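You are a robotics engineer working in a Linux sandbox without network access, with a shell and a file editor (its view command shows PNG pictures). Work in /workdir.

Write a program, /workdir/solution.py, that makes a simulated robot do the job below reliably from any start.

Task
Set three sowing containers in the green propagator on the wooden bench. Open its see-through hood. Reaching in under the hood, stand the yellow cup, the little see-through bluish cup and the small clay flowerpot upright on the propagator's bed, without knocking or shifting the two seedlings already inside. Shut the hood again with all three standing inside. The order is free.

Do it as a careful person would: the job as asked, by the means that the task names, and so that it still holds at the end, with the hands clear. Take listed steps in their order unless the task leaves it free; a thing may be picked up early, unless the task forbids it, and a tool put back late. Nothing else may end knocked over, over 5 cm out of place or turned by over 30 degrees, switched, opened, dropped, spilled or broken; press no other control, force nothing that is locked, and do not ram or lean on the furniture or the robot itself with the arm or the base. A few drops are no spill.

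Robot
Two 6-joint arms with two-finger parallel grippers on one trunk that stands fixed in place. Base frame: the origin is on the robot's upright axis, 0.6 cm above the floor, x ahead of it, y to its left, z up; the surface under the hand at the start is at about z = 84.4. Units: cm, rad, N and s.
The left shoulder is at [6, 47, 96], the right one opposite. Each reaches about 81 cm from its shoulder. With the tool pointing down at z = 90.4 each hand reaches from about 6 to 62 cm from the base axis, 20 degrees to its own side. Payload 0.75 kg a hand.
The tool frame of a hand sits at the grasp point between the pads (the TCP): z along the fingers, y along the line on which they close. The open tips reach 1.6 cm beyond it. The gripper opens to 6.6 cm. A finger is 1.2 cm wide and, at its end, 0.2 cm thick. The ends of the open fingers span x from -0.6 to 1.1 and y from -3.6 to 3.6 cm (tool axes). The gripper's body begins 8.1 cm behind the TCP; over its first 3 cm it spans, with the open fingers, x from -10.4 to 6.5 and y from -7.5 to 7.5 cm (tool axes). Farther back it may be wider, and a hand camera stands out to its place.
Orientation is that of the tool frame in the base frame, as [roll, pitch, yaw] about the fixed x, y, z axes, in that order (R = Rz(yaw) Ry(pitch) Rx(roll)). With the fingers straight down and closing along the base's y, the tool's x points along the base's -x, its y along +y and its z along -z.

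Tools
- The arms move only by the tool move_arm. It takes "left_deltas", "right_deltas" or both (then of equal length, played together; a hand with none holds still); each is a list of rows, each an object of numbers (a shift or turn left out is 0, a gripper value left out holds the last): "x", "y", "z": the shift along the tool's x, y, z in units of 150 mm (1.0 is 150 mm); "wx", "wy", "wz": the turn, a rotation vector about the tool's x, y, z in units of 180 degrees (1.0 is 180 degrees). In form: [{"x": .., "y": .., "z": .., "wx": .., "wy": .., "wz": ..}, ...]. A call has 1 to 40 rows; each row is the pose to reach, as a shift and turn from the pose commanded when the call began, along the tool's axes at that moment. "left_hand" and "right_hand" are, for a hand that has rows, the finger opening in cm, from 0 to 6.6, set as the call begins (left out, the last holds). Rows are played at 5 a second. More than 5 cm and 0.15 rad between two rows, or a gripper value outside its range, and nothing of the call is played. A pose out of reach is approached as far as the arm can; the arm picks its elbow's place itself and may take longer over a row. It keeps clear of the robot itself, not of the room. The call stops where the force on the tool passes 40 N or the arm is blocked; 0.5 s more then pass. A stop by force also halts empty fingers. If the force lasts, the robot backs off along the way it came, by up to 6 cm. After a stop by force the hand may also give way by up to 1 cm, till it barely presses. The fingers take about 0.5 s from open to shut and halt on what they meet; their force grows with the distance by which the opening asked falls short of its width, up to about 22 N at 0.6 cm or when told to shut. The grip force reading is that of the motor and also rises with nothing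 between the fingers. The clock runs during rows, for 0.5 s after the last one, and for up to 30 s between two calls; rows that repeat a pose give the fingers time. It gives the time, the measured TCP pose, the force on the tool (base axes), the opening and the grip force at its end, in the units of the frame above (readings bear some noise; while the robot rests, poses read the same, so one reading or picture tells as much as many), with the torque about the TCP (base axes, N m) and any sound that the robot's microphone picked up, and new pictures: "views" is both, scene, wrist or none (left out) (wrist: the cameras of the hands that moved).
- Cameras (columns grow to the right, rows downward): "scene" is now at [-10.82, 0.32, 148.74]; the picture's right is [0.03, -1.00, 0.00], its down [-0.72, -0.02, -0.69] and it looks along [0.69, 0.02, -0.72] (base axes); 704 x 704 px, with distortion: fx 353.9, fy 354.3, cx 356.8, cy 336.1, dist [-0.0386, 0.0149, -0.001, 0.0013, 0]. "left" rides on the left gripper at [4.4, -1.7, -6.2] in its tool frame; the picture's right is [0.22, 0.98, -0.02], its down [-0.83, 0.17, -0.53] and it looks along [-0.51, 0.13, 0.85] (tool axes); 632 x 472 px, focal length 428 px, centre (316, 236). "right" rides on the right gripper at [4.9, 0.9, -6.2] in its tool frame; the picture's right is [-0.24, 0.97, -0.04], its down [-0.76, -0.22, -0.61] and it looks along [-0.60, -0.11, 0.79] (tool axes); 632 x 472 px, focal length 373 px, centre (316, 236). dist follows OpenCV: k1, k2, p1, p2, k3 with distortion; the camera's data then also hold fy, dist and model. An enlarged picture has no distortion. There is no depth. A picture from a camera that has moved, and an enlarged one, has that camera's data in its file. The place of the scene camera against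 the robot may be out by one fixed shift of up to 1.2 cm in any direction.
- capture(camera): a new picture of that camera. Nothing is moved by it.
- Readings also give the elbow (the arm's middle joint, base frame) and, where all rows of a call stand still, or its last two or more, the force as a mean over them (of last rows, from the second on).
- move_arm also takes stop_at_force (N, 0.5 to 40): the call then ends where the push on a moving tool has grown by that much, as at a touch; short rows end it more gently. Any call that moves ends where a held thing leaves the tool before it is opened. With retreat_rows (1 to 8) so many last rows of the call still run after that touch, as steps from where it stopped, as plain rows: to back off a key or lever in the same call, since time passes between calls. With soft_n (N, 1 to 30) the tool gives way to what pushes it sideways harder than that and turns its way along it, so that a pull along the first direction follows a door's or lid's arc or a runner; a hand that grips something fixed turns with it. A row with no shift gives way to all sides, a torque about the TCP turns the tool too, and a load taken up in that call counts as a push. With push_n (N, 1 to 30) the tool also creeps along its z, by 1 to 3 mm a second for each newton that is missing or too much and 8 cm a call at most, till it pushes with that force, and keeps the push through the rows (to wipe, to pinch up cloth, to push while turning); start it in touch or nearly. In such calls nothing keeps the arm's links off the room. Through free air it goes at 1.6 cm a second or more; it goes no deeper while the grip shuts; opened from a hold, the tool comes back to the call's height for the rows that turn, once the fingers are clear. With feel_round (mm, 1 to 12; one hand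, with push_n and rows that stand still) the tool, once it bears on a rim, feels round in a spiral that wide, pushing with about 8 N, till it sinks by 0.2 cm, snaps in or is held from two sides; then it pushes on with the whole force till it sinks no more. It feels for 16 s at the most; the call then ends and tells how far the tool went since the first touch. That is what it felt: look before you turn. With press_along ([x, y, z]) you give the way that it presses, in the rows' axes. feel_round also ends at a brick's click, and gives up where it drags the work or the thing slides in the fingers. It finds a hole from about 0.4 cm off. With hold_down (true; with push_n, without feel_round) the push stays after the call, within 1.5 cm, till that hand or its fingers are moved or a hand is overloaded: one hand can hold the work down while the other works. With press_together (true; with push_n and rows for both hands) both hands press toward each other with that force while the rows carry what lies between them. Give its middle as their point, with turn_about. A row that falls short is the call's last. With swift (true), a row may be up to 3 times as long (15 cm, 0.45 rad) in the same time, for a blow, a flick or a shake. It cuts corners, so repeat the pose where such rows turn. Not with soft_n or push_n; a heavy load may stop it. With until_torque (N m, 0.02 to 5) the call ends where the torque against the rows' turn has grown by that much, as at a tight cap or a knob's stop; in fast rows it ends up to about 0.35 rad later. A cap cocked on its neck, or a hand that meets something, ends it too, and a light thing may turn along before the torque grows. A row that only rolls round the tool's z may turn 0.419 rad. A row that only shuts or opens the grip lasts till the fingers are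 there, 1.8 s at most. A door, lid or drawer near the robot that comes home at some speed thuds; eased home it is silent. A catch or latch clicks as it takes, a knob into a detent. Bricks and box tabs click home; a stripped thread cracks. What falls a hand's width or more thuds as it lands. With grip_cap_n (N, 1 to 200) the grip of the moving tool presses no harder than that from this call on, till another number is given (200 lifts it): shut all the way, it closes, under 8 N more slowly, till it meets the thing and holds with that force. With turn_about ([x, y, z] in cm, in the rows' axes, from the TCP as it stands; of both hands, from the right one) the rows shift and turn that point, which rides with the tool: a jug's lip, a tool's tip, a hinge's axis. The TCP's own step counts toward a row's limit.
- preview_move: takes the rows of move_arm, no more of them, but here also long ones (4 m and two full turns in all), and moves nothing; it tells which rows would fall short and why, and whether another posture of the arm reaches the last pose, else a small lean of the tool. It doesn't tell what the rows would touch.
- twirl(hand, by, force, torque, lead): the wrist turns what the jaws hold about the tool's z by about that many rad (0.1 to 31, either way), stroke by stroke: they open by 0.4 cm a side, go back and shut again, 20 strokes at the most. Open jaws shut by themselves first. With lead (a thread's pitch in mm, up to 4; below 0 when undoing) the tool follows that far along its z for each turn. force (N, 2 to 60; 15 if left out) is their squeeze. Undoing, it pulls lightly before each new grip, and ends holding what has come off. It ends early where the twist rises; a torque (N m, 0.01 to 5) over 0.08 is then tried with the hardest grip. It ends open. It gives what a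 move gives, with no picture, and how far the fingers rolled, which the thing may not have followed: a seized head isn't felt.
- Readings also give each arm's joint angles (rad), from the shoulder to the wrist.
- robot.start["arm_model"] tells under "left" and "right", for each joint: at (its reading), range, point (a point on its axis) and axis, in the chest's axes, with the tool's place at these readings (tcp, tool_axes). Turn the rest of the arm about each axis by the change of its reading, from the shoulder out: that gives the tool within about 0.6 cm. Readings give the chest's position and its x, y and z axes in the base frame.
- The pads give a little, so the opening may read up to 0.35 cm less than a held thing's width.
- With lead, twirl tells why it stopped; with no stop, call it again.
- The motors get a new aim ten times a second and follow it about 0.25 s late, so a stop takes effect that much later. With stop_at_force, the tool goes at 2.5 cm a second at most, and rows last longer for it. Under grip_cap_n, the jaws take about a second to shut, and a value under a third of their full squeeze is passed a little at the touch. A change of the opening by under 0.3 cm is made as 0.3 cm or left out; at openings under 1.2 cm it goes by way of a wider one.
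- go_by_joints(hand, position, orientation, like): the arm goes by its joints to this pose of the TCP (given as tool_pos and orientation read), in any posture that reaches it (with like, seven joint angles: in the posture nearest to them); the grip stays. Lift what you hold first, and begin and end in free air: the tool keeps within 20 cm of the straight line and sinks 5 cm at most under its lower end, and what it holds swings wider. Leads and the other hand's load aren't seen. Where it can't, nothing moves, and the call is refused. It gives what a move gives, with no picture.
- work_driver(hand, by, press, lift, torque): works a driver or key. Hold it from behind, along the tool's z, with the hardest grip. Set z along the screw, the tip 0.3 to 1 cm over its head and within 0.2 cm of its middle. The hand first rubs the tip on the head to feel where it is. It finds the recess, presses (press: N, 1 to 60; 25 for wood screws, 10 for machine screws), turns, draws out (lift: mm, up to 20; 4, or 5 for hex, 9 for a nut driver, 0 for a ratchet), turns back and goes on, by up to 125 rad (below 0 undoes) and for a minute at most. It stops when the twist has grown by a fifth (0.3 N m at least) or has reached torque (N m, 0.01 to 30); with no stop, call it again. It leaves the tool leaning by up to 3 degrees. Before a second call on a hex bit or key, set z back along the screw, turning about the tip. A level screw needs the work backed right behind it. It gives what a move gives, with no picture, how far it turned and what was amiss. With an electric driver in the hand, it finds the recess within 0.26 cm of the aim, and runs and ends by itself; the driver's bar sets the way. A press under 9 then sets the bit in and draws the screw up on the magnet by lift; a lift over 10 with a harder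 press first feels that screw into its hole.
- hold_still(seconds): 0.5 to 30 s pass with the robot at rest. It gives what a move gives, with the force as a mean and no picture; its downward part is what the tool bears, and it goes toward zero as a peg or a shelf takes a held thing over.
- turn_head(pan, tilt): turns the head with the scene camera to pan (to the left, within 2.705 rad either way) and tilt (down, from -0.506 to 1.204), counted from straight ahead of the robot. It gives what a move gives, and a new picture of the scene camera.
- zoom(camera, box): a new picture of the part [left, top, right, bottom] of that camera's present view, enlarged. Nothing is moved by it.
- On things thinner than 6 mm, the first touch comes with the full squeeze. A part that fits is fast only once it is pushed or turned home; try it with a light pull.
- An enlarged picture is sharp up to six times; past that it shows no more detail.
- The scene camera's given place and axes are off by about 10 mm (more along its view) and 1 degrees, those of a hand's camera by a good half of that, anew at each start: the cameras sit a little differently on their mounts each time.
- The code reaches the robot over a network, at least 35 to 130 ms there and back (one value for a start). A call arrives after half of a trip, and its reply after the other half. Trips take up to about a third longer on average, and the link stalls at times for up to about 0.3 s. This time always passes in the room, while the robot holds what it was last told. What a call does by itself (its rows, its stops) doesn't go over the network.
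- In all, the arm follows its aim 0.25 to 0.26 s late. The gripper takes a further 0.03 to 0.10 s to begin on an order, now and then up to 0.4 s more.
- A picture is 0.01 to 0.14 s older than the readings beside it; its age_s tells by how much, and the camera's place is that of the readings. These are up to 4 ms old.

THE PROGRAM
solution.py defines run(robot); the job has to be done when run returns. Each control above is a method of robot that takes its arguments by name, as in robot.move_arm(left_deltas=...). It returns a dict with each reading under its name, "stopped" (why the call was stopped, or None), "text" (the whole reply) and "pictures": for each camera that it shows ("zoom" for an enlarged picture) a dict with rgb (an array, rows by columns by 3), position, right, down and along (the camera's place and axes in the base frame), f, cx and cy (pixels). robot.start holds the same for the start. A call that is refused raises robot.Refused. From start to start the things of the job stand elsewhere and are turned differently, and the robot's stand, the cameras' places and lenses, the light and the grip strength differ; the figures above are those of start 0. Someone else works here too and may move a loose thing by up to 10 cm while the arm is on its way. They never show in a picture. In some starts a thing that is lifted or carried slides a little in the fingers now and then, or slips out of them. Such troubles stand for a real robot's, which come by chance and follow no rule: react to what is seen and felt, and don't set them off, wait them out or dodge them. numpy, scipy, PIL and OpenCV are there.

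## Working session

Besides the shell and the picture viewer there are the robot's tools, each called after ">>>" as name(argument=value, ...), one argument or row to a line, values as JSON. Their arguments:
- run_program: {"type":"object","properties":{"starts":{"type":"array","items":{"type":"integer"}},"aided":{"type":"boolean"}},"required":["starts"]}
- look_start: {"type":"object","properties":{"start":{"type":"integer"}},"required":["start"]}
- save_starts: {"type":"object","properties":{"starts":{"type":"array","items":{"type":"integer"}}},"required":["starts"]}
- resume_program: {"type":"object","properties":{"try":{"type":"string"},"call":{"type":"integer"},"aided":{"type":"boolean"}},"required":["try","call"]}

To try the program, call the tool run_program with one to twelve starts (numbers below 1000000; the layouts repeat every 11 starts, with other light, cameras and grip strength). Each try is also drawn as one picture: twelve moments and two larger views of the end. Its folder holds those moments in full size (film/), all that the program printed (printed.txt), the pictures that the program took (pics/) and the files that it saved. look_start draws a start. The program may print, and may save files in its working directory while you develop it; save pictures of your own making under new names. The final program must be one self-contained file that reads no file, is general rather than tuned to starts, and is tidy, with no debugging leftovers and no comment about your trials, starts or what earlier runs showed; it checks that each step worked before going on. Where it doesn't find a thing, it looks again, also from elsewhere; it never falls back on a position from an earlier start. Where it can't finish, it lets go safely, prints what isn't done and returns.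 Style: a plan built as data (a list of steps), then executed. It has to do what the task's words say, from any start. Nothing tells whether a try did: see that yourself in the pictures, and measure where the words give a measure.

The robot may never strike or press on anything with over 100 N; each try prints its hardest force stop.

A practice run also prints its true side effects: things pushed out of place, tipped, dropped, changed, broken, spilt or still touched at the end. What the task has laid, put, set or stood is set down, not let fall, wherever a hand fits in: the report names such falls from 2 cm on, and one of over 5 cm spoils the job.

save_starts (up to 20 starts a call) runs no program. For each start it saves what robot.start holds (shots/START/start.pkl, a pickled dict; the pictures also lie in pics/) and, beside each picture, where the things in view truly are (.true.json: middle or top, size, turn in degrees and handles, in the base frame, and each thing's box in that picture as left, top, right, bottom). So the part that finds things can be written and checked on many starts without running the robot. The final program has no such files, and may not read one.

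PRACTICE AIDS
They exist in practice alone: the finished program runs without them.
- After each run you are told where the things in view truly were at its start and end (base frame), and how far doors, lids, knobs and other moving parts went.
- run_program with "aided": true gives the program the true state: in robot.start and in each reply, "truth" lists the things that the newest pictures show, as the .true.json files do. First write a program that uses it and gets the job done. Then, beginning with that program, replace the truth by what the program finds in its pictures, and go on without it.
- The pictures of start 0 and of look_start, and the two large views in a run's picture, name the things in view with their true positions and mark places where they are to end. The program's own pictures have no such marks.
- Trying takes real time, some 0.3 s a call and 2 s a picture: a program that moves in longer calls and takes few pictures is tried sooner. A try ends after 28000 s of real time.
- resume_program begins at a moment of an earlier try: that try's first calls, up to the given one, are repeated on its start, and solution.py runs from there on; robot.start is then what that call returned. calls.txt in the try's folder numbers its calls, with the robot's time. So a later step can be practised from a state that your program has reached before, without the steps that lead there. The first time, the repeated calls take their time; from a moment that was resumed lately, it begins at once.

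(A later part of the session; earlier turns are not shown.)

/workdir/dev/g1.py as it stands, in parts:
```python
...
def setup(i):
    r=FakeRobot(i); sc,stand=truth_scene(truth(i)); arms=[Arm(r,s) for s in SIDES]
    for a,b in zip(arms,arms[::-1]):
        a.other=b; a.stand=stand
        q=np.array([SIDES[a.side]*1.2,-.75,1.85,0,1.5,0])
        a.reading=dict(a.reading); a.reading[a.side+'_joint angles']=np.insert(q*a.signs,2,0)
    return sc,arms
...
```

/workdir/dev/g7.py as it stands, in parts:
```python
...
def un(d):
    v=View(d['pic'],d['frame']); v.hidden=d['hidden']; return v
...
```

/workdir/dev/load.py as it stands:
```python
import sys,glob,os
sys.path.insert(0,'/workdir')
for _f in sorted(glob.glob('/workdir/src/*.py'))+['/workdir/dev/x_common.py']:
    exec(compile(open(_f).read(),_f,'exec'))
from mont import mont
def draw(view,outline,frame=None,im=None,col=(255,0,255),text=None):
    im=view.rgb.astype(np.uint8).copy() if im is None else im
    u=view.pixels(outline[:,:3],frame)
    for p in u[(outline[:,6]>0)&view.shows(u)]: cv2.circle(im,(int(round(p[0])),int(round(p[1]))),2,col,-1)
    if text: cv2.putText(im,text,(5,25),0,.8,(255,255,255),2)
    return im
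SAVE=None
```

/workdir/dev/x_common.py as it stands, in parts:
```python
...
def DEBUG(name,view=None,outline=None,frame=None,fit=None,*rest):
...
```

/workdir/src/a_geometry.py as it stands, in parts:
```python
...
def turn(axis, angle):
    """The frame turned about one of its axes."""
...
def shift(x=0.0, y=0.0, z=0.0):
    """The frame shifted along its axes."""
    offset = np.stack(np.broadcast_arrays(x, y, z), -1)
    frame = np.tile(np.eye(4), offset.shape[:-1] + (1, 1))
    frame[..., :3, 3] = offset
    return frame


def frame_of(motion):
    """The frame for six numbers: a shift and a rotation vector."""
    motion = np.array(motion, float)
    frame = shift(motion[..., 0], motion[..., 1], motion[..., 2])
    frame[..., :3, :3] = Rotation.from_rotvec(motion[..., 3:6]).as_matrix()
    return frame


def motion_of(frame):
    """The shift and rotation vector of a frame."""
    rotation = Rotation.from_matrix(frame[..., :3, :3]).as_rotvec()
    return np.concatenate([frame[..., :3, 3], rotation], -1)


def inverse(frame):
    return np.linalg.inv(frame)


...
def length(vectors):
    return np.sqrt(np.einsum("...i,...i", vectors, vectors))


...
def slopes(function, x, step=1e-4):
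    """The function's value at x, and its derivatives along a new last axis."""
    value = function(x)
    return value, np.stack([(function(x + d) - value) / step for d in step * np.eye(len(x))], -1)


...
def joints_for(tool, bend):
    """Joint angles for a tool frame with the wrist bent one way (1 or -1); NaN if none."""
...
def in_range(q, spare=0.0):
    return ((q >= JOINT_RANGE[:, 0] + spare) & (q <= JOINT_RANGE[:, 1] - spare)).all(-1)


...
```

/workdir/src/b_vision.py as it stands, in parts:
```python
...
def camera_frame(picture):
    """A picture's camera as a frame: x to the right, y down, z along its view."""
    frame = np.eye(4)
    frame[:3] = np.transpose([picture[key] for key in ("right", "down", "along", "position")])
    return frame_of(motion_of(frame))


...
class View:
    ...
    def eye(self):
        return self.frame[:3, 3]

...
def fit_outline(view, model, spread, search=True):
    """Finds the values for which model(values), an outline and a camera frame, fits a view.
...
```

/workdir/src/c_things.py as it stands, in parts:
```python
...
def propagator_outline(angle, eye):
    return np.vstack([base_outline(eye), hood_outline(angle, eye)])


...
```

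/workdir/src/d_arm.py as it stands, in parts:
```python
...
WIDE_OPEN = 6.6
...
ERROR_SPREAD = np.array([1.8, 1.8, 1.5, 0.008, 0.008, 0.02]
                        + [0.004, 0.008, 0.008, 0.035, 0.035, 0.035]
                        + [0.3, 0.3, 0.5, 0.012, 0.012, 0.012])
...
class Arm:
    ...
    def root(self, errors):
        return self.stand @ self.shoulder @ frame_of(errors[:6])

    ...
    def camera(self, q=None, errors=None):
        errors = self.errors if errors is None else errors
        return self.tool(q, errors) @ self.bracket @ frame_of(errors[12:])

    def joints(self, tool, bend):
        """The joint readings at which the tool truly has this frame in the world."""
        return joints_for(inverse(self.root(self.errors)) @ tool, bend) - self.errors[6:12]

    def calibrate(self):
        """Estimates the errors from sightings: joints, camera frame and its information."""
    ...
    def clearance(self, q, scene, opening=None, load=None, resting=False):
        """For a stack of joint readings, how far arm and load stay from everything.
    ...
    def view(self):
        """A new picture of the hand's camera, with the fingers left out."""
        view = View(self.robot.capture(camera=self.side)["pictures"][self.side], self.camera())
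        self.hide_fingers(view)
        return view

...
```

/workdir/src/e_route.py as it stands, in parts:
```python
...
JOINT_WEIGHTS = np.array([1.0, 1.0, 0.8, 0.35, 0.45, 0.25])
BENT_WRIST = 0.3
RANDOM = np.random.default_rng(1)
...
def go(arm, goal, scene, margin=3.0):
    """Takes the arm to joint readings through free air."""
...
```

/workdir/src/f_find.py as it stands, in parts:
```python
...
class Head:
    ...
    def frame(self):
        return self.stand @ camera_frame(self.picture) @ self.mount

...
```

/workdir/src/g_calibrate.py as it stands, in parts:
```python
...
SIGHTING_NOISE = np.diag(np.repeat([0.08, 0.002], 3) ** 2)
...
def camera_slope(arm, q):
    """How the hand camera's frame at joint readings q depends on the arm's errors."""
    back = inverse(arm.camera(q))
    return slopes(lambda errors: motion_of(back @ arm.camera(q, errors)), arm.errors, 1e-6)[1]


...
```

```bash
cd /workdir && cat dev/g1.py dev/g7.py tab.py mont.py; cat runs/013_start1/debug.txt | head -60; ls runs runs/013_start1; cat shots/0/*.true.json 2>/dev/null | head -5; ls shots/0 shots/0/pics
```

```text
from load import *
from tab import truth
class FakeRobot:
    def __init__(s,i): s.start=pickle.load(open(f'/workdir/shots/{i}/start.pkl','rb'))
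def setup(i):
    r=FakeRobot(i); sc,stand=truth_scene(truth(i)); arms=[Arm(r,s) for s in SIDES]
    for a,b in zip(arms,arms[::-1]):
        a.other=b; a.stand=stand
        q=np.array([SIDES[a.side]*1.2,-.75,1.85,0,1.5,0])
        a.reading=dict(a.reading); a.reading[a.side+'_joint angles']=np.insert(q*a.signs,2,0)
    return sc,arms
DOWN=np.diag([-1.,1,-1,1])
def pinch(pot,side,lean,flip):
    r_in=pot.radius-pot.kind.wall; w=.55; al=.3
    depth=min((1.2*r_in-2*w*np.cos(lean))/np.tan(lean+al)-w*np.sin(lean),2.0)
    ahead=(depth+w*np.sin(lean))*np.tan(lean+al)/2
    z0,r0,z1,r1=pot.kind.profile[-1]; taper=np.arctan2((r1-r0)*pot.radius,(z1-z0)*pot.height)
    return shift(0,side*(pot.radius-pot.kind.wall/2),pot.height)@turn(X,-side*taper)@shift(ahead,0,-depth)@turn(Y,-lean)@DOWN@turn(Z,flip*np.pi)@shift(-.25,0,-1.6)
if __name__=='__main__':
  for i in range(11):
    sc,arms=setup(i); sc=replace(sc,hood_angle=HOOD_OPEN); print('== layout',i,[p.foot[:2] for p in sc.seedlings])
    for k in CONTAINERS:
        pot=sc.containers[k]
        xs,ys=np.meshgrid(np.arange(-7,4,1.5),np.arange(-15,15.1,2.)); S=np.c_[xs.ravel(),ys.ravel(),0*xs.ravel()+5]
        ring=S[:,None]+pot.rings(count=16)
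        ok=np.min([hood_distance(ring,a) for a in np.linspace(0,HOOD_OPEN,25)],0).min(1)>.7
        for p in sc.seedlings: ok&=length(S-p.foot)>pot.radius+p.radius+1.2
        S=S[ok]
        for arm in arms:
            line=[]; t0=time.time()
            for lean in (20,30,40,50,60):
                best=(-9,); bp=bl=-9
                for side in (1,-1):
                  for flip in (0,1):
                    G=pinch(pot,side,np.radians(lean),flip); H=np.radians(np.arange(-180,180,15.))
                    for bend in (1,-1):
                        q=arm.joints(pot.frame@turn(Z,H)@G,bend); c=arm.clearance(q,sc.without(k),3.0); c[~(np.abs(q[:,4])>.3)]=-9
                        H2=np.radians(np.arange(-105,106,15.))
                        F=(shift(*S.T)[:,None]@turn(Z,H2)@G).reshape(-1,4,4); q2=arm.joints(F,bend); c2=arm.clearance(q2,sc.without(*CONTAINERS),2.5); c2[~(np.abs(q2[:,4])>.3)]=-9
                        bp=max(bp,c.max()); bl=max(bl,c2.max())
                        n=(c2.reshape(len(S),-1).max(1)>1.5).sum() if c.max()>1 else -1
                        if n>best[0]: best=(n,side,flip,bend)
                line.append('%d: %.1f %.1f n%d'%(lean,bp,bl,best[0])+(' s%d f%d b%d'%best[1:] if best[0]>0 else ''))
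            if bp>-9 or bl>-9: print(k.name[:6],pot.foot[:2],arm.side[0],len(S),' | '.join(line),'%.1fs'%(time.time()-t0))
from g1 import *
def un(d):
    v=View(d['pic'],d['frame']); v.hidden=d['hidden']; return v
if __name__=='__main__':
  for s in (3,7):
    o=pickle.load(open(f'runs/011_start{s}/out.pkl','rb')); w=un(o['wide']); wood=wood_round_base(w); print(wood, wood_round_base(un(o['prop'])))
    f,d=o['yellow cup'][0]; v=un(d); print(v.tone[400,370],v.tone[650,100],d['pic']['cx'],d['pic']['f'],d['pic']['along'],o['wide']['pic']['along'])
import json,pickle,sys,numpy as np,glob
def truth(i):
    T={}
    for c in ['scene','left','right']:
        for t in json.load(open(f'shots/{i}/pics/000_{c}.true.json'))['things']: T[t['name']]=t
    return T
if __name__=='__main__':
  for i in sorted(int(p.split('/')[1]) for p in glob.glob('shots/*')):
    T=truth(i); s=pickle.load(open(f'shots/{i}/start.pkl','rb'))
    h=T['propagator hood']; ax=np.array(h['axis']); ax/=np.linalg.norm(ax); ex=np.array([ax[1],-ax[0],0]); P=np.array(h['pivot'])
    def L(p): 
        d=np.array(p)-P; return [round(float(v),1) for v in (d@ex,d@ax,d[2])]
    print('==',i,'pivot',h['pivot'],'yaw %.1f'%np.degrees(np.arctan2(ex[1],ex[0])),'now',h['now'],h['shut_open'],'handle',h['handles'],L(h['handles'][0]),'ctr',L(h['centre']),'head',s['head pan, tilt'],s['left_tool_pos'],s['right_tool_pos'], s['pictures']['scene']['position'],s['pictures']['scene']['f'])
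    for n,t in T.items():
        c=t.get('centre',t.get('top'))
        if n!='propagator hood' and 'sprayer ' not in n: print('    ',n[:16],c,L(c),t.get('size'),t.get('foot_top_z'))
import sys
from PIL import Image
def mont(files,out,cols=2,w=None):
    ims=[Image.open(f).convert('RGB') if isinstance(f,str) else Image.fromarray(f) for f in files]
    if w: ims=[i.resize((w,int(i.height*w/i.width)),Image.LANCZOS) for i in ims]
    W=max(i.width for i in ims); H=max(i.height for i in ims)
    M=Image.new('RGB',(W*cols,H*((len(ims)+cols-1)//cols)))
    for k,i in enumerate(ims): M.paste(i,((k%cols)*W,(k//cols)*H))
    M.save(out)
if __name__=='__main__':
    mont(sys.argv[3:],'pics/m.png',int(sys.argv[1]),int(sys.argv[2]))
  #001 propagator 0.53 0.86 [-0.27  0.02 -0.35  0.01  0.    0.06 -1.66  0.  ]
  #002 propagator 0.66 0.88 [ 0.06  0.31  0.54  0.   -0.01  0.    3.04 -0.01]
  #003 propagator 0.66 0.88 [-0.02  0.03  0.02  0.    0.    0.    0.14 -0.01]
angle [-0.33 -0.  ] stand err [-0.55 -0.43  0.85  0.    0.   -0.  ] mount [ 0.   -0.    0.    0.01 -0.    0.  ]
  #004 yellow cup 0.87 1.00 [ 4.12  1.32  0.   -0.   -0.    0.02 -0.  ]
  # overlap 0.95
POT yellow cup 1.17 0.82 [ 0.37 -0.31 -0.05] dr 0.03 dh 0.11
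  #006 bluish cup 0.83 1.00 [-1.07 -0.45 -0.   -0.   -0.    0.01 -0.  ]
  # overlap 0.94
POT bluish cup 1.24 0.78 [ 0.05 -0.26 -0.05] dr 0.01 dh 0.02
  #008 clay flowerpot 0.88 1.00 [ 1.15  0.56  0.   -0.   -0.   -0.01 -0.  ]
  # overlap 0.83
POT clay flowerpot 1.44 0.73 [ 0.51 -0.11 -0.05] dr -0.00 dh 0.06
  #010 sighting 0.47 0.69 [-0.88 -1.38 -1.03 -0.03 -0.01 -0.03]
  #011 sighting 0.55 0.71 [-0.25 -0.12  1.13  0.04 -0.08  0.02]
  #012 sighting 0.69 0.90 [ 1.09 -1.48 -0.41  0.03  0.01 -0.03]
  #013 sighting 0.76 0.85 [-0.14  0.01  0.25 -0.    0.02  0.  ]
  #014 sighting 0.76 0.85 [-0.06 -0.03  0.23  0.    0.01 -0.01]
  #015 sighting 0.49 0.90 [ 0.08  0.11 -0.08 -0.    0.    0.  ]
cal [-0.46  0.79 -0.29 -0.    0.03 -0.01 -0.    0.    0.01 -0.01 -0.02 -0.01  0.23 -0.25 -0.91  0.   -0.   -0.01]
  #016 yellow cup 0.67 1.00 [-1.52  0.39 -0.    0.    0.   -0.06  0.  ]
WRIST left yellow cup [-1.52  0.39 -0.  ] dr -0.21 dh -0.56
  #017 bluish cup 0.48 1.00 [-1.    0.57 -0.   -0.    0.   -0.02 -0.  ]
WRIST left bluish cup [-1.    0.57 -0.  ] dr -0.06 dh -0.13
  #018 clay flowerpot 0.78 1.00 [-1.86  0.18 -0.   -0.    0.   -0.05 -0.  ]
WRIST left clay flowerpot [-1.86  0.18 -0.  ] dr -0.18 dh -0.31
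runs:
002_start0
003_start0
004_start1
004_start2
004_start3
004_start5
005_start6
005_start8
005_start9
009_start10
010_start10
011_start1
011_start3
011_start48
011_start7
012_start1
012_start2
012_start3
012_start31
012_start48
012_start7
013_start1

runs/013_start1:
calls.txt
d001_propagator.jpg
d002_propagator.jpg
d003_propagator.jpg
d004_yellow_cup.jpg
d006_bluish_cup.jpg
d008_clay_flowerpot.jpg
d010_sighting.jpg
d011_sighting.jpg
d012_sighting.jpg
d013_sighting.jpg
d014_sighting.jpg
d015_sighting.jpg
d016_yellow_cup.jpg
d017_bluish_cup.jpg
d018_clay_flowerpot.jpg
debug.txt
film
film.png
out.pkl
pics
printed.txt
solution.py
shots/0:
pics
start.pkl

shots/0/pics:
000_left.json
000_left.png
000_left.true.json
000_right.json
000_right.png
000_right.true.json
000_scene.json
000_scene.png
000_scene.true.json
```

View /workdir/start0/pics/000_scene.png

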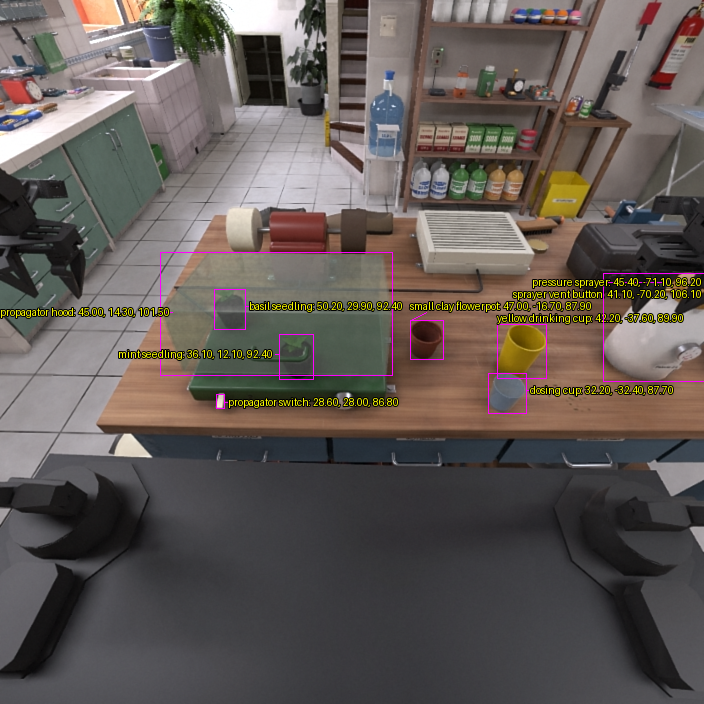

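```bash
cd /workdir && python3 mont.py 3 520 runs/013_start1/d01[0-8]*.jpg
```

```text
(no output)
```

View /workdir/pics/m.png

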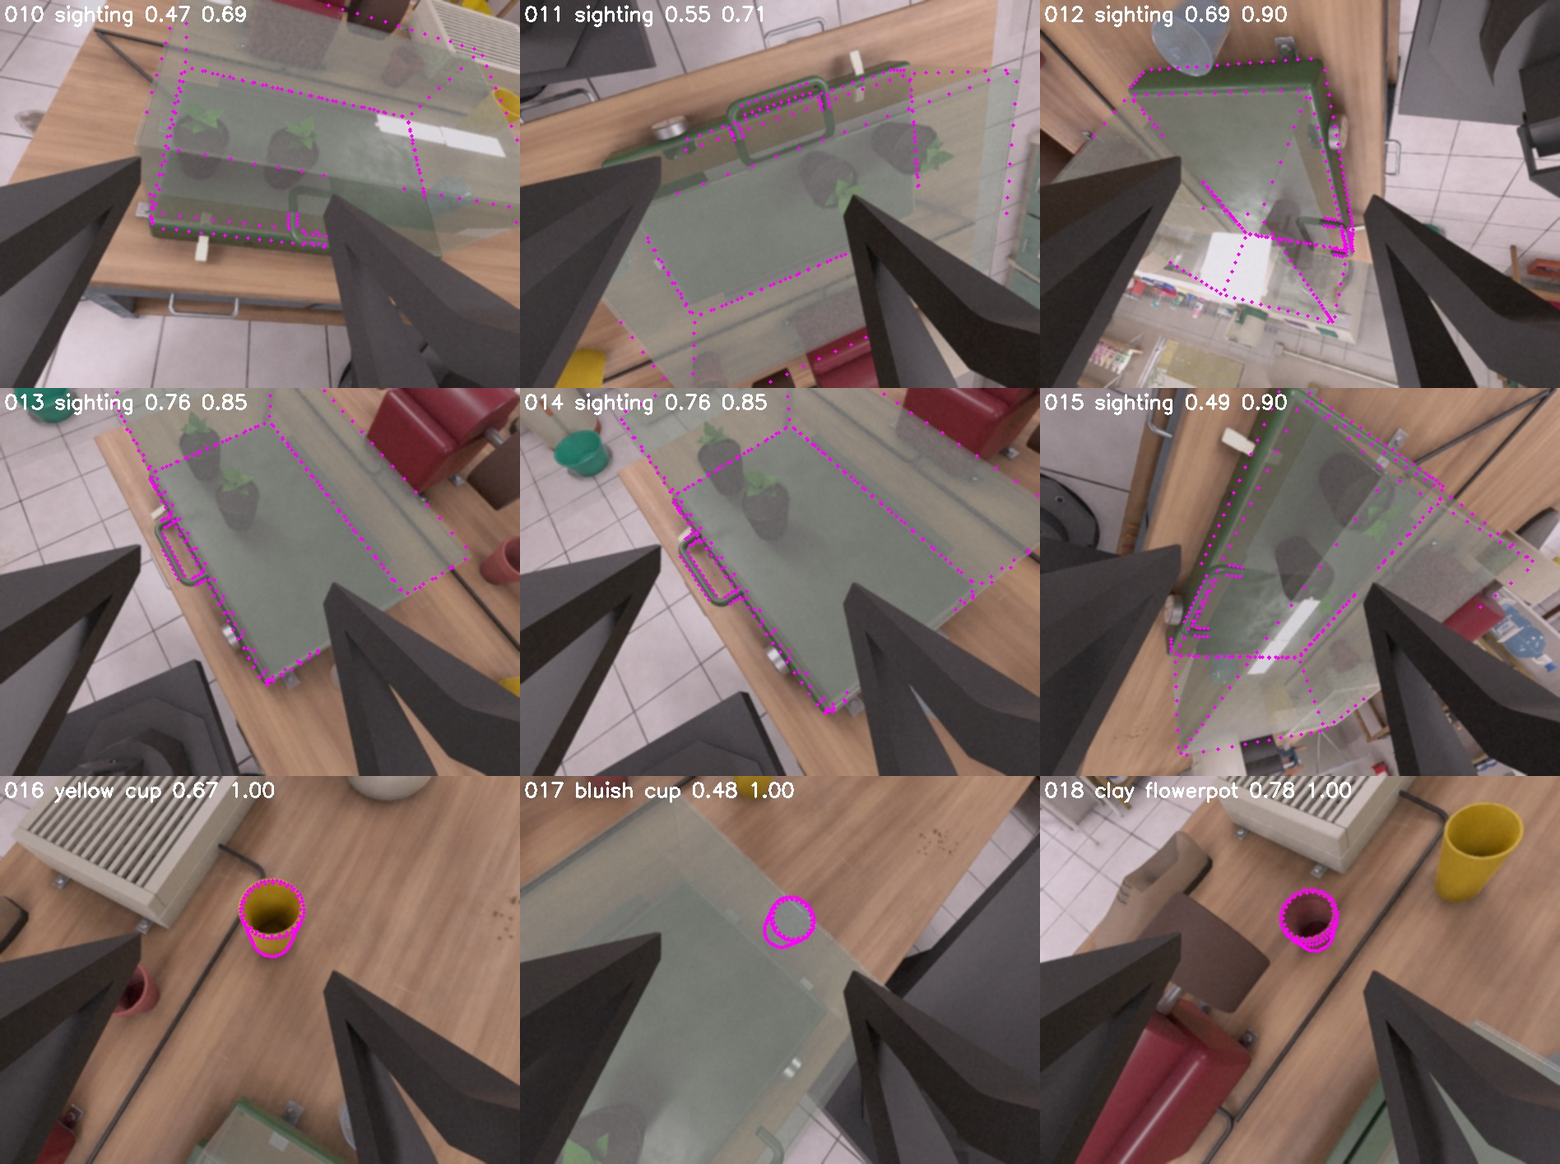

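```bash
cd /workdir && ls -la runs/*/out.pkl; cat > dev/h1.py <<'EOF'
from g7 import *
def wrist_data(run,i):
    o=pickle.load(open(f'runs/{run}_start{i}/out.pkl','rb')); sc,arms=setup(i); out=[]
    for d in o['wrist']:
        a=[x for x in arms if abs(x.robot.start['pictures'][x.side]['f']-d['pic']['f'])<1e-3][0]
        q=joints_for(inverse(a.shoulder)@camera_frame(d['pic'])@inverse(a.bracket),1)
        out.append((a,q,un(d)))
    return o,sc,arms,out
def sight(arm,q,view,sc):
    view.frame=arm.camera(q); slope=camera_slope(arm,q)
    spread=np.sqrt(np.diag(slope@arm.doubt@slope.T+9*SIGHTING_NOISE))
    outline=propagator_outline(sc.hood_angle,view.eye)
    fit=fit_outline(view,lambda v:(outline,view.frame@frame_of(v)),spread)
    I=fit.information/4; I=np.linalg.solve(np.eye(6)+I@SIGHTING_NOISE,I)
    return fit,(q,view.frame@frame_of(fit.values),I)
if __name__=='__main__':
  G=[]
  for run,i in (('013',1),('011',3),('011',7)):
    o,sc,arms,W=wrist_data(run,i)
    for a in arms:
        V=[(q,v) for b,q,v in W if b is a][:6]; left=list(range(len(V)))
        while left:
            t0=time.time(); R={j:sight(a,*V[j],sc) for j in left}
            print(i,a.side,{j:round(float(r[0].support),2) for j,r in R.items()},'%.1f'%(time.time()-t0))
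            j=max(R,key=lambda j:R[j][0].support); left.remove(j); a.sightings.append(R[j][1]); a.calibrate()
        if V:
            print(a.errors,[round(float(m@I@m),1) for q,f,I in a.sightings for m in [motion_of(inverse(f)@a.camera(q))]]); G.append((run,i,a.side,a.errors))
  pickle.dump(G,open('dev/cal_truth.pkl','wb'))
EOF
python3 dev/h1.py
```

```text
-rw-r--r-- 1 agent agent 13710056 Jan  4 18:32 runs/002_start0/out.pkl
-rw-r--r-- 1 agent agent 37820350 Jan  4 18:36 runs/003_start0/out.pkl
-rw-r--r-- 1 agent agent  8925382 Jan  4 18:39 runs/004_start1/out.pkl
-rw-r--r-- 1 agent agent  8925530 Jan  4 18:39 runs/004_start2/out.pkl
-rw-r--r-- 1 agent agent  8926165 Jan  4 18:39 runs/004_start3/out.pkl
-rw-r--r-- 1 agent agent  8926151 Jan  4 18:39 runs/004_start5/out.pkl
-rw-r--r-- 1 agent agent 35834442 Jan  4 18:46 runs/005_start6/out.pkl
-rw-r--r-- 1 agent agent 35834829 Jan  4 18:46 runs/005_start8/out.pkl
-rw-r--r-- 1 agent agent 35835264 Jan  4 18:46 runs/005_start9/out.pkl
-rw-r--r-- 1 agent agent 32560597 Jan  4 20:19 runs/011_start3/out.pkl
-rw-r--r-- 1 agent agent 42110692 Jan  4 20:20 runs/011_start7/out.pkl
-rw-r--r-- 1 agent agent 20661334 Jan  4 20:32 runs/013_start1/out.pkl
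1 left {0: 0.51, 1: 0.66, 2: 0.69, 3: 0.77, 4: 0.76, 5: 0.7} 2.9
1 left {0: 0.63, 1: 0.67, 2: 0.69, 4: 0.75, 5: 0.7} 1.2
1 left {0: 0.63, 1: 0.67, 2: 0.69, 5: 0.7} 1.1
1 left {0: 0.63, 1: 0.67, 2: 0.69} 0.9
1 left {0: 0.63, 1: 0.68} 0.4
1 left {0: 0.63} 0.3
[-0.17 -0.03  0.2  -0.   -0.    0.01  0.    0.    0.01 -0.02 -0.02  0.01  0.32 -0.43 -0.6   0.    0.   -0.  ] [0.5, 1.1, 0.1, 0.9, 0.2, 0.3]
3 left {0: 0.71, 1: 0.62, 2: 0.65, 3: 0.66, 4: 0.7, 5: 0.69} 1.7
3 left {1: 0.7, 2: 0.66, 3: 0.65, 4: 0.7, 5: 0.68} 1.2
3 left {2: 0.66, 3: 0.66, 4: 0.69, 5: 0.68} 1.0
3 left {2: 0.66, 3: 0.65, 5: 0.69} 0.7
3 left {2: 0.66, 3: 0.65} 0.5
3 left {3: 0.65} 0.2
[-0.01 -0.06 -0.05 -0.   -0.    0.    0.    0.   -0.01 -0.    0.01  0.01 -0.19  0.15  0.55  0.   -0.    0.  ] [0.6, 0.1, 0.8, 0.6, 0.3, 0.1]
7 left {0: 0.65, 1: 0.7, 2: 0.58, 3: 0.71, 4: 0.71, 5: 0.67} 2.3
7 left {0: 0.65, 1: 0.69, 2: 0.56, 3: 0.71, 5: 0.67} 1.4
7 left {0: 0.65, 1: 0.69, 2: 0.55, 5: 0.67} 1.1
7 left {0: 0.64, 2: 0.56, 5: 0.67} 0.8
7 left {0: 0.64, 2: 0.58} 0.5
7 left {2: 0.57} 0.2
[ 0.28  0.    0.09  0.    0.01 -0.01 -0.   -0.   -0.    0.02  0.03 -0.   -0.   -0.19  0.01 -0.01 -0.    0.  ] [0.5, 0.9, 0.3, 0.4, 0.5, 1.3]
7 right {0: 0.67, 1: 0.67, 2: 0.7, 3: 0.59, 4: 0.62, 5: 0.68} 2.3
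7 right {0: 0.67, 1: 0.68, 3: 0.68, 4: 0.65, 5: 0.69} 1.4
7 right {0: 0.67, 1: 0.67, 3: 0.68, 4: 0.65} 1.1
7 right {0: 0.67, 1: 0.66, 4: 0.65} 0.9
7 right {1: 0.67, 4: 0.65} 0.6
7 right {4: 0.65} 0.3
[ 0.41 -0.04  0.    0.   -0.01 -0.   -0.    0.01  0.    0.02  0.   -0.02 -0.34 -0.24 -0.14  0.   -0.    0.  ] [1.0, 0.6, 0.6, 0.4, 0.5, 0.4]
```

```bash
cd /workdir && cat > src/g_calibrate.py <<'EOF'
# --------------------------------------------------------------------------------------
# Calibrating an arm by its hand's pictures of the propagator
# --------------------------------------------------------------------------------------

SIGHTING_NOISE = np.diag(np.repeat([0.08, 0.002], 3) ** 2)
SIGHTINGS_NEEDED = 5


def camera_slope(arm, q):
    """How the hand camera's frame at joint readings q depends on the arm's errors."""
    back = inverse(arm.camera(q))
    return slopes(lambda errors: motion_of(back @ arm.camera(q, errors)), arm.errors, 1e-6)[1]


def sight_propagator(arm, q, view, hood_angle):
    """How well the propagator fits a view taken at joint readings q, and the sighting."""
    view.frame, slope = arm.camera(q), camera_slope(arm, q)
    spread = np.sqrt(np.diag(slope @ arm.doubt @ slope.T + 9 * SIGHTING_NOISE))
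    outline = propagator_outline(hood_angle, view.eye)
    fit = fit_outline(view, lambda values: (outline, view.frame @ frame_of(values)), spread)
    information = fit.information / 4
    information = np.linalg.solve(np.eye(6) + information @ SIGHTING_NOISE, information)
    return (fit.support * min(fit.visible / 0.6, 1),
            (q, view.frame @ frame_of(fit.values), information))


def fit_looks(arm, looks, hood_angle):
    """Calibrates the arm anew, always going on with the look that fits best by then."""
    arm.sightings, waiting = [], list(looks)
    arm.calibrate()
    while waiting:
        supports, sightings = zip(*[sight_propagator(arm, *look, hood_angle) for look in waiting])
        best = np.argmax(supports)
        DEBUG('sighting', waiting[best][1], propagator_outline(hood_angle, waiting[best][1].eye), sightings[best][1], None, np.round(supports, 2))
        if supports[best] < (0.5 if arm.sightings else 0.58):
            break
        arm.sightings.append(sightings[best])
        arm.calibrate()
        del waiting[best]
    for q, view in looks:
        view.frame = arm.camera(q)


def viewing_poses(arm, scene, point, headings, dips, distances, count=1000):
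    """Random joint readings, well clear of everything, with the hand's camera on a point."""
    def between(low, high):
        return RANDOM.uniform(low, high, count)

    cameras = (shift(*point) @ turn(Z, between(*headings)) @ turn(Y, between(*dips))
               @ shift(x=-between(*distances)) @ turn(Y, np.pi / 2)
               @ turn(Z, between(-np.pi, np.pi)) @ turn(X, -0.15))
    q = arm.joints(cameras @ inverse(arm.bracket), 1)
    q = q[(q[:, 4] > BENT_WRIST) & in_range(q, 0.15)]
    return q[arm.clearance(q, scene, WIDE_OPEN) > 7]


def calibrate(arm, scene):
    """Looks at the propagator from the poses that tell most about the arm's errors.

    Returns the views.
    """
    def worth(q):
        slope = camera_slope(arm, q)
        gain = np.linalg.slogdet(slope @ inverse(known) @ slope.T + 4 * SIGHTING_NOISE)[1]
        return gain - 0.6 * length((q - arm.q) * JOINT_WEIGHTS)

    middle = np.array([-7.0, 0.0, 8.0])
    nearest = max(33.0, length(arm.root(arm.errors)[:3, 3] - middle) - 62)
    known, looks, arm.opening = np.diag(ERROR_SPREAD ** -2), [], WIDE_OPEN
    for count in (SIGHTINGS_NEEDED + 1, 3, 3):
        for _ in range(count):
            poses = viewing_poses(arm, scene, middle, (-1.5, 1.5), (0.4, 1.3),
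                                  (nearest, nearest + 15), 2000)
            if len(poses):
                go(arm, max(poses[:30], key=worth), scene, 6.0)
                looks.append((arm.q, arm.view()))
                slope = camera_slope(arm, arm.q)
                known = known + slope.T @ inverse(4 * SIGHTING_NOISE) @ slope
        fit_looks(arm, looks, scene.hood_angle)
        if len(arm.sightings) >= SIGHTINGS_NEEDED:
            return [view for _, view in looks]
    return []


EOF
cat > dev/h2.py <<'EOF'
from g1 import *
for i in range(11):
    sc,arms=setup(i); 
    for a in arms:
        middle=np.array([-7.,0,8]); d=length(a.root(a.errors)[:3,3]-middle); n=max(33,d-62); t0=time.time()
        P=viewing_poses(a,sc,middle,(-1.5,1.5),(.4,1.3),(n,n+15),2000)
        print(i,a.side,'shoulder',a.root(a.errors)[:3,3],'d %.0f n %d  %.2fs'%(d,len(P),time.time()-t0),[round(float(length((p.foot-a.root(a.errors)[:3,3])[:2]))) for p in sc.containers.values()])
EOF
python3 dev/h2.py; ls runs/010_start10 | grep held
```

```text
0 left shoulder [-37.    33.42  11.51] d 45 n 515  0.03s [92, 84, 76]
0 right shoulder [-38.74 -60.56  11.51] d 68 n 408  0.03s [37, 30, 51]
1 left shoulder [-34.03 -23.33  11.2 ] d 36 n 307  0.02s [57, 33, 67]
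1 right shoulder [ -45.56 -116.62   11.2 ] d 123 n 8  0.00s [99, 101, 120]
2 left shoulder [-35.53  35.17  10.8 ] d 45 n 540  0.03s [92, 64, 79]
2 right shoulder [-33.89 -58.82  10.8 ] d 65 n 439  0.03s [37, 40, 42]
3 left shoulder [-45.21 -11.47  11.61] d 40 n 607  0.04s [66, 46, 68]
3 right shoulder [ -35.14 -104.93   11.61] d 109 n 27  0.00s [87, 88, 100]
4 left shoulder [-38.19 -23.35  10.3 ] d 39 n 439  0.03s [50, 39, 69]
4 right shoulder [ -34.45 -117.27   10.3 ] d 120 n 9  0.00s [89, 98, 111]
5 left shoulder [-33.81  31.32  10.9 ] d 41 n 394  0.03s [94, 81, 81]
5 right shoulder [-33.81 -62.68  10.9 ] d 68 n 334  0.02s [40, 30, 40]
6 left shoulder [-50.74   6.95  10.81] d 44 n 713  0.04s [74, 52, 84]
6 right shoulder [-41.93 -86.63  10.81] d 93 n 51  0.01s [40, 62, 66]
7 left shoulder [-48.58  31.49  10.1 ] d 52 n 703  0.04s [97, 69, 84]
7 right shoulder [-38.35 -61.95  10.1 ] d 69 n 388  0.02s [24, 43, 52]
8 left shoulder [-46.17  23.06  12.01] d 46 n 729  0.04s [72, 66, 80]
8 right shoulder [-40.61 -70.77  12.01] d 78 n 207  0.02s [40, 54, 58]
9 left shoulder [-44.88  -1.35  10.19] d 38 n 440  0.03s [77, 55, 68]
9 right shoulder [-50.68 -95.17  10.19] d 105 n 46  0.00s [68, 88, 88]
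10 left shoulder [-42.86 -15.37  11.01] d 39 n 505  0.03s [57, 38, 61]
10 right shoulder [ -48.71 -109.19   11.01] d 117 n 20  0.00s [86, 79, 107]
d010_held.jpg
d012_held.jpg
d014_held.jpg
d016_held.jpg
d018_held.jpg
d020_held.jpg
d022_held.jpg
d024_held.jpg
d026_held.jpg
d028_held.jpg
d030_held.jpg
d032_held.jpg
d034_held.jpg
d036_held.jpg
```

```bash
cd /workdir && python3 mont.py 4 400 runs/010_start10/d*held.jpg
```

```text
(no output)
```

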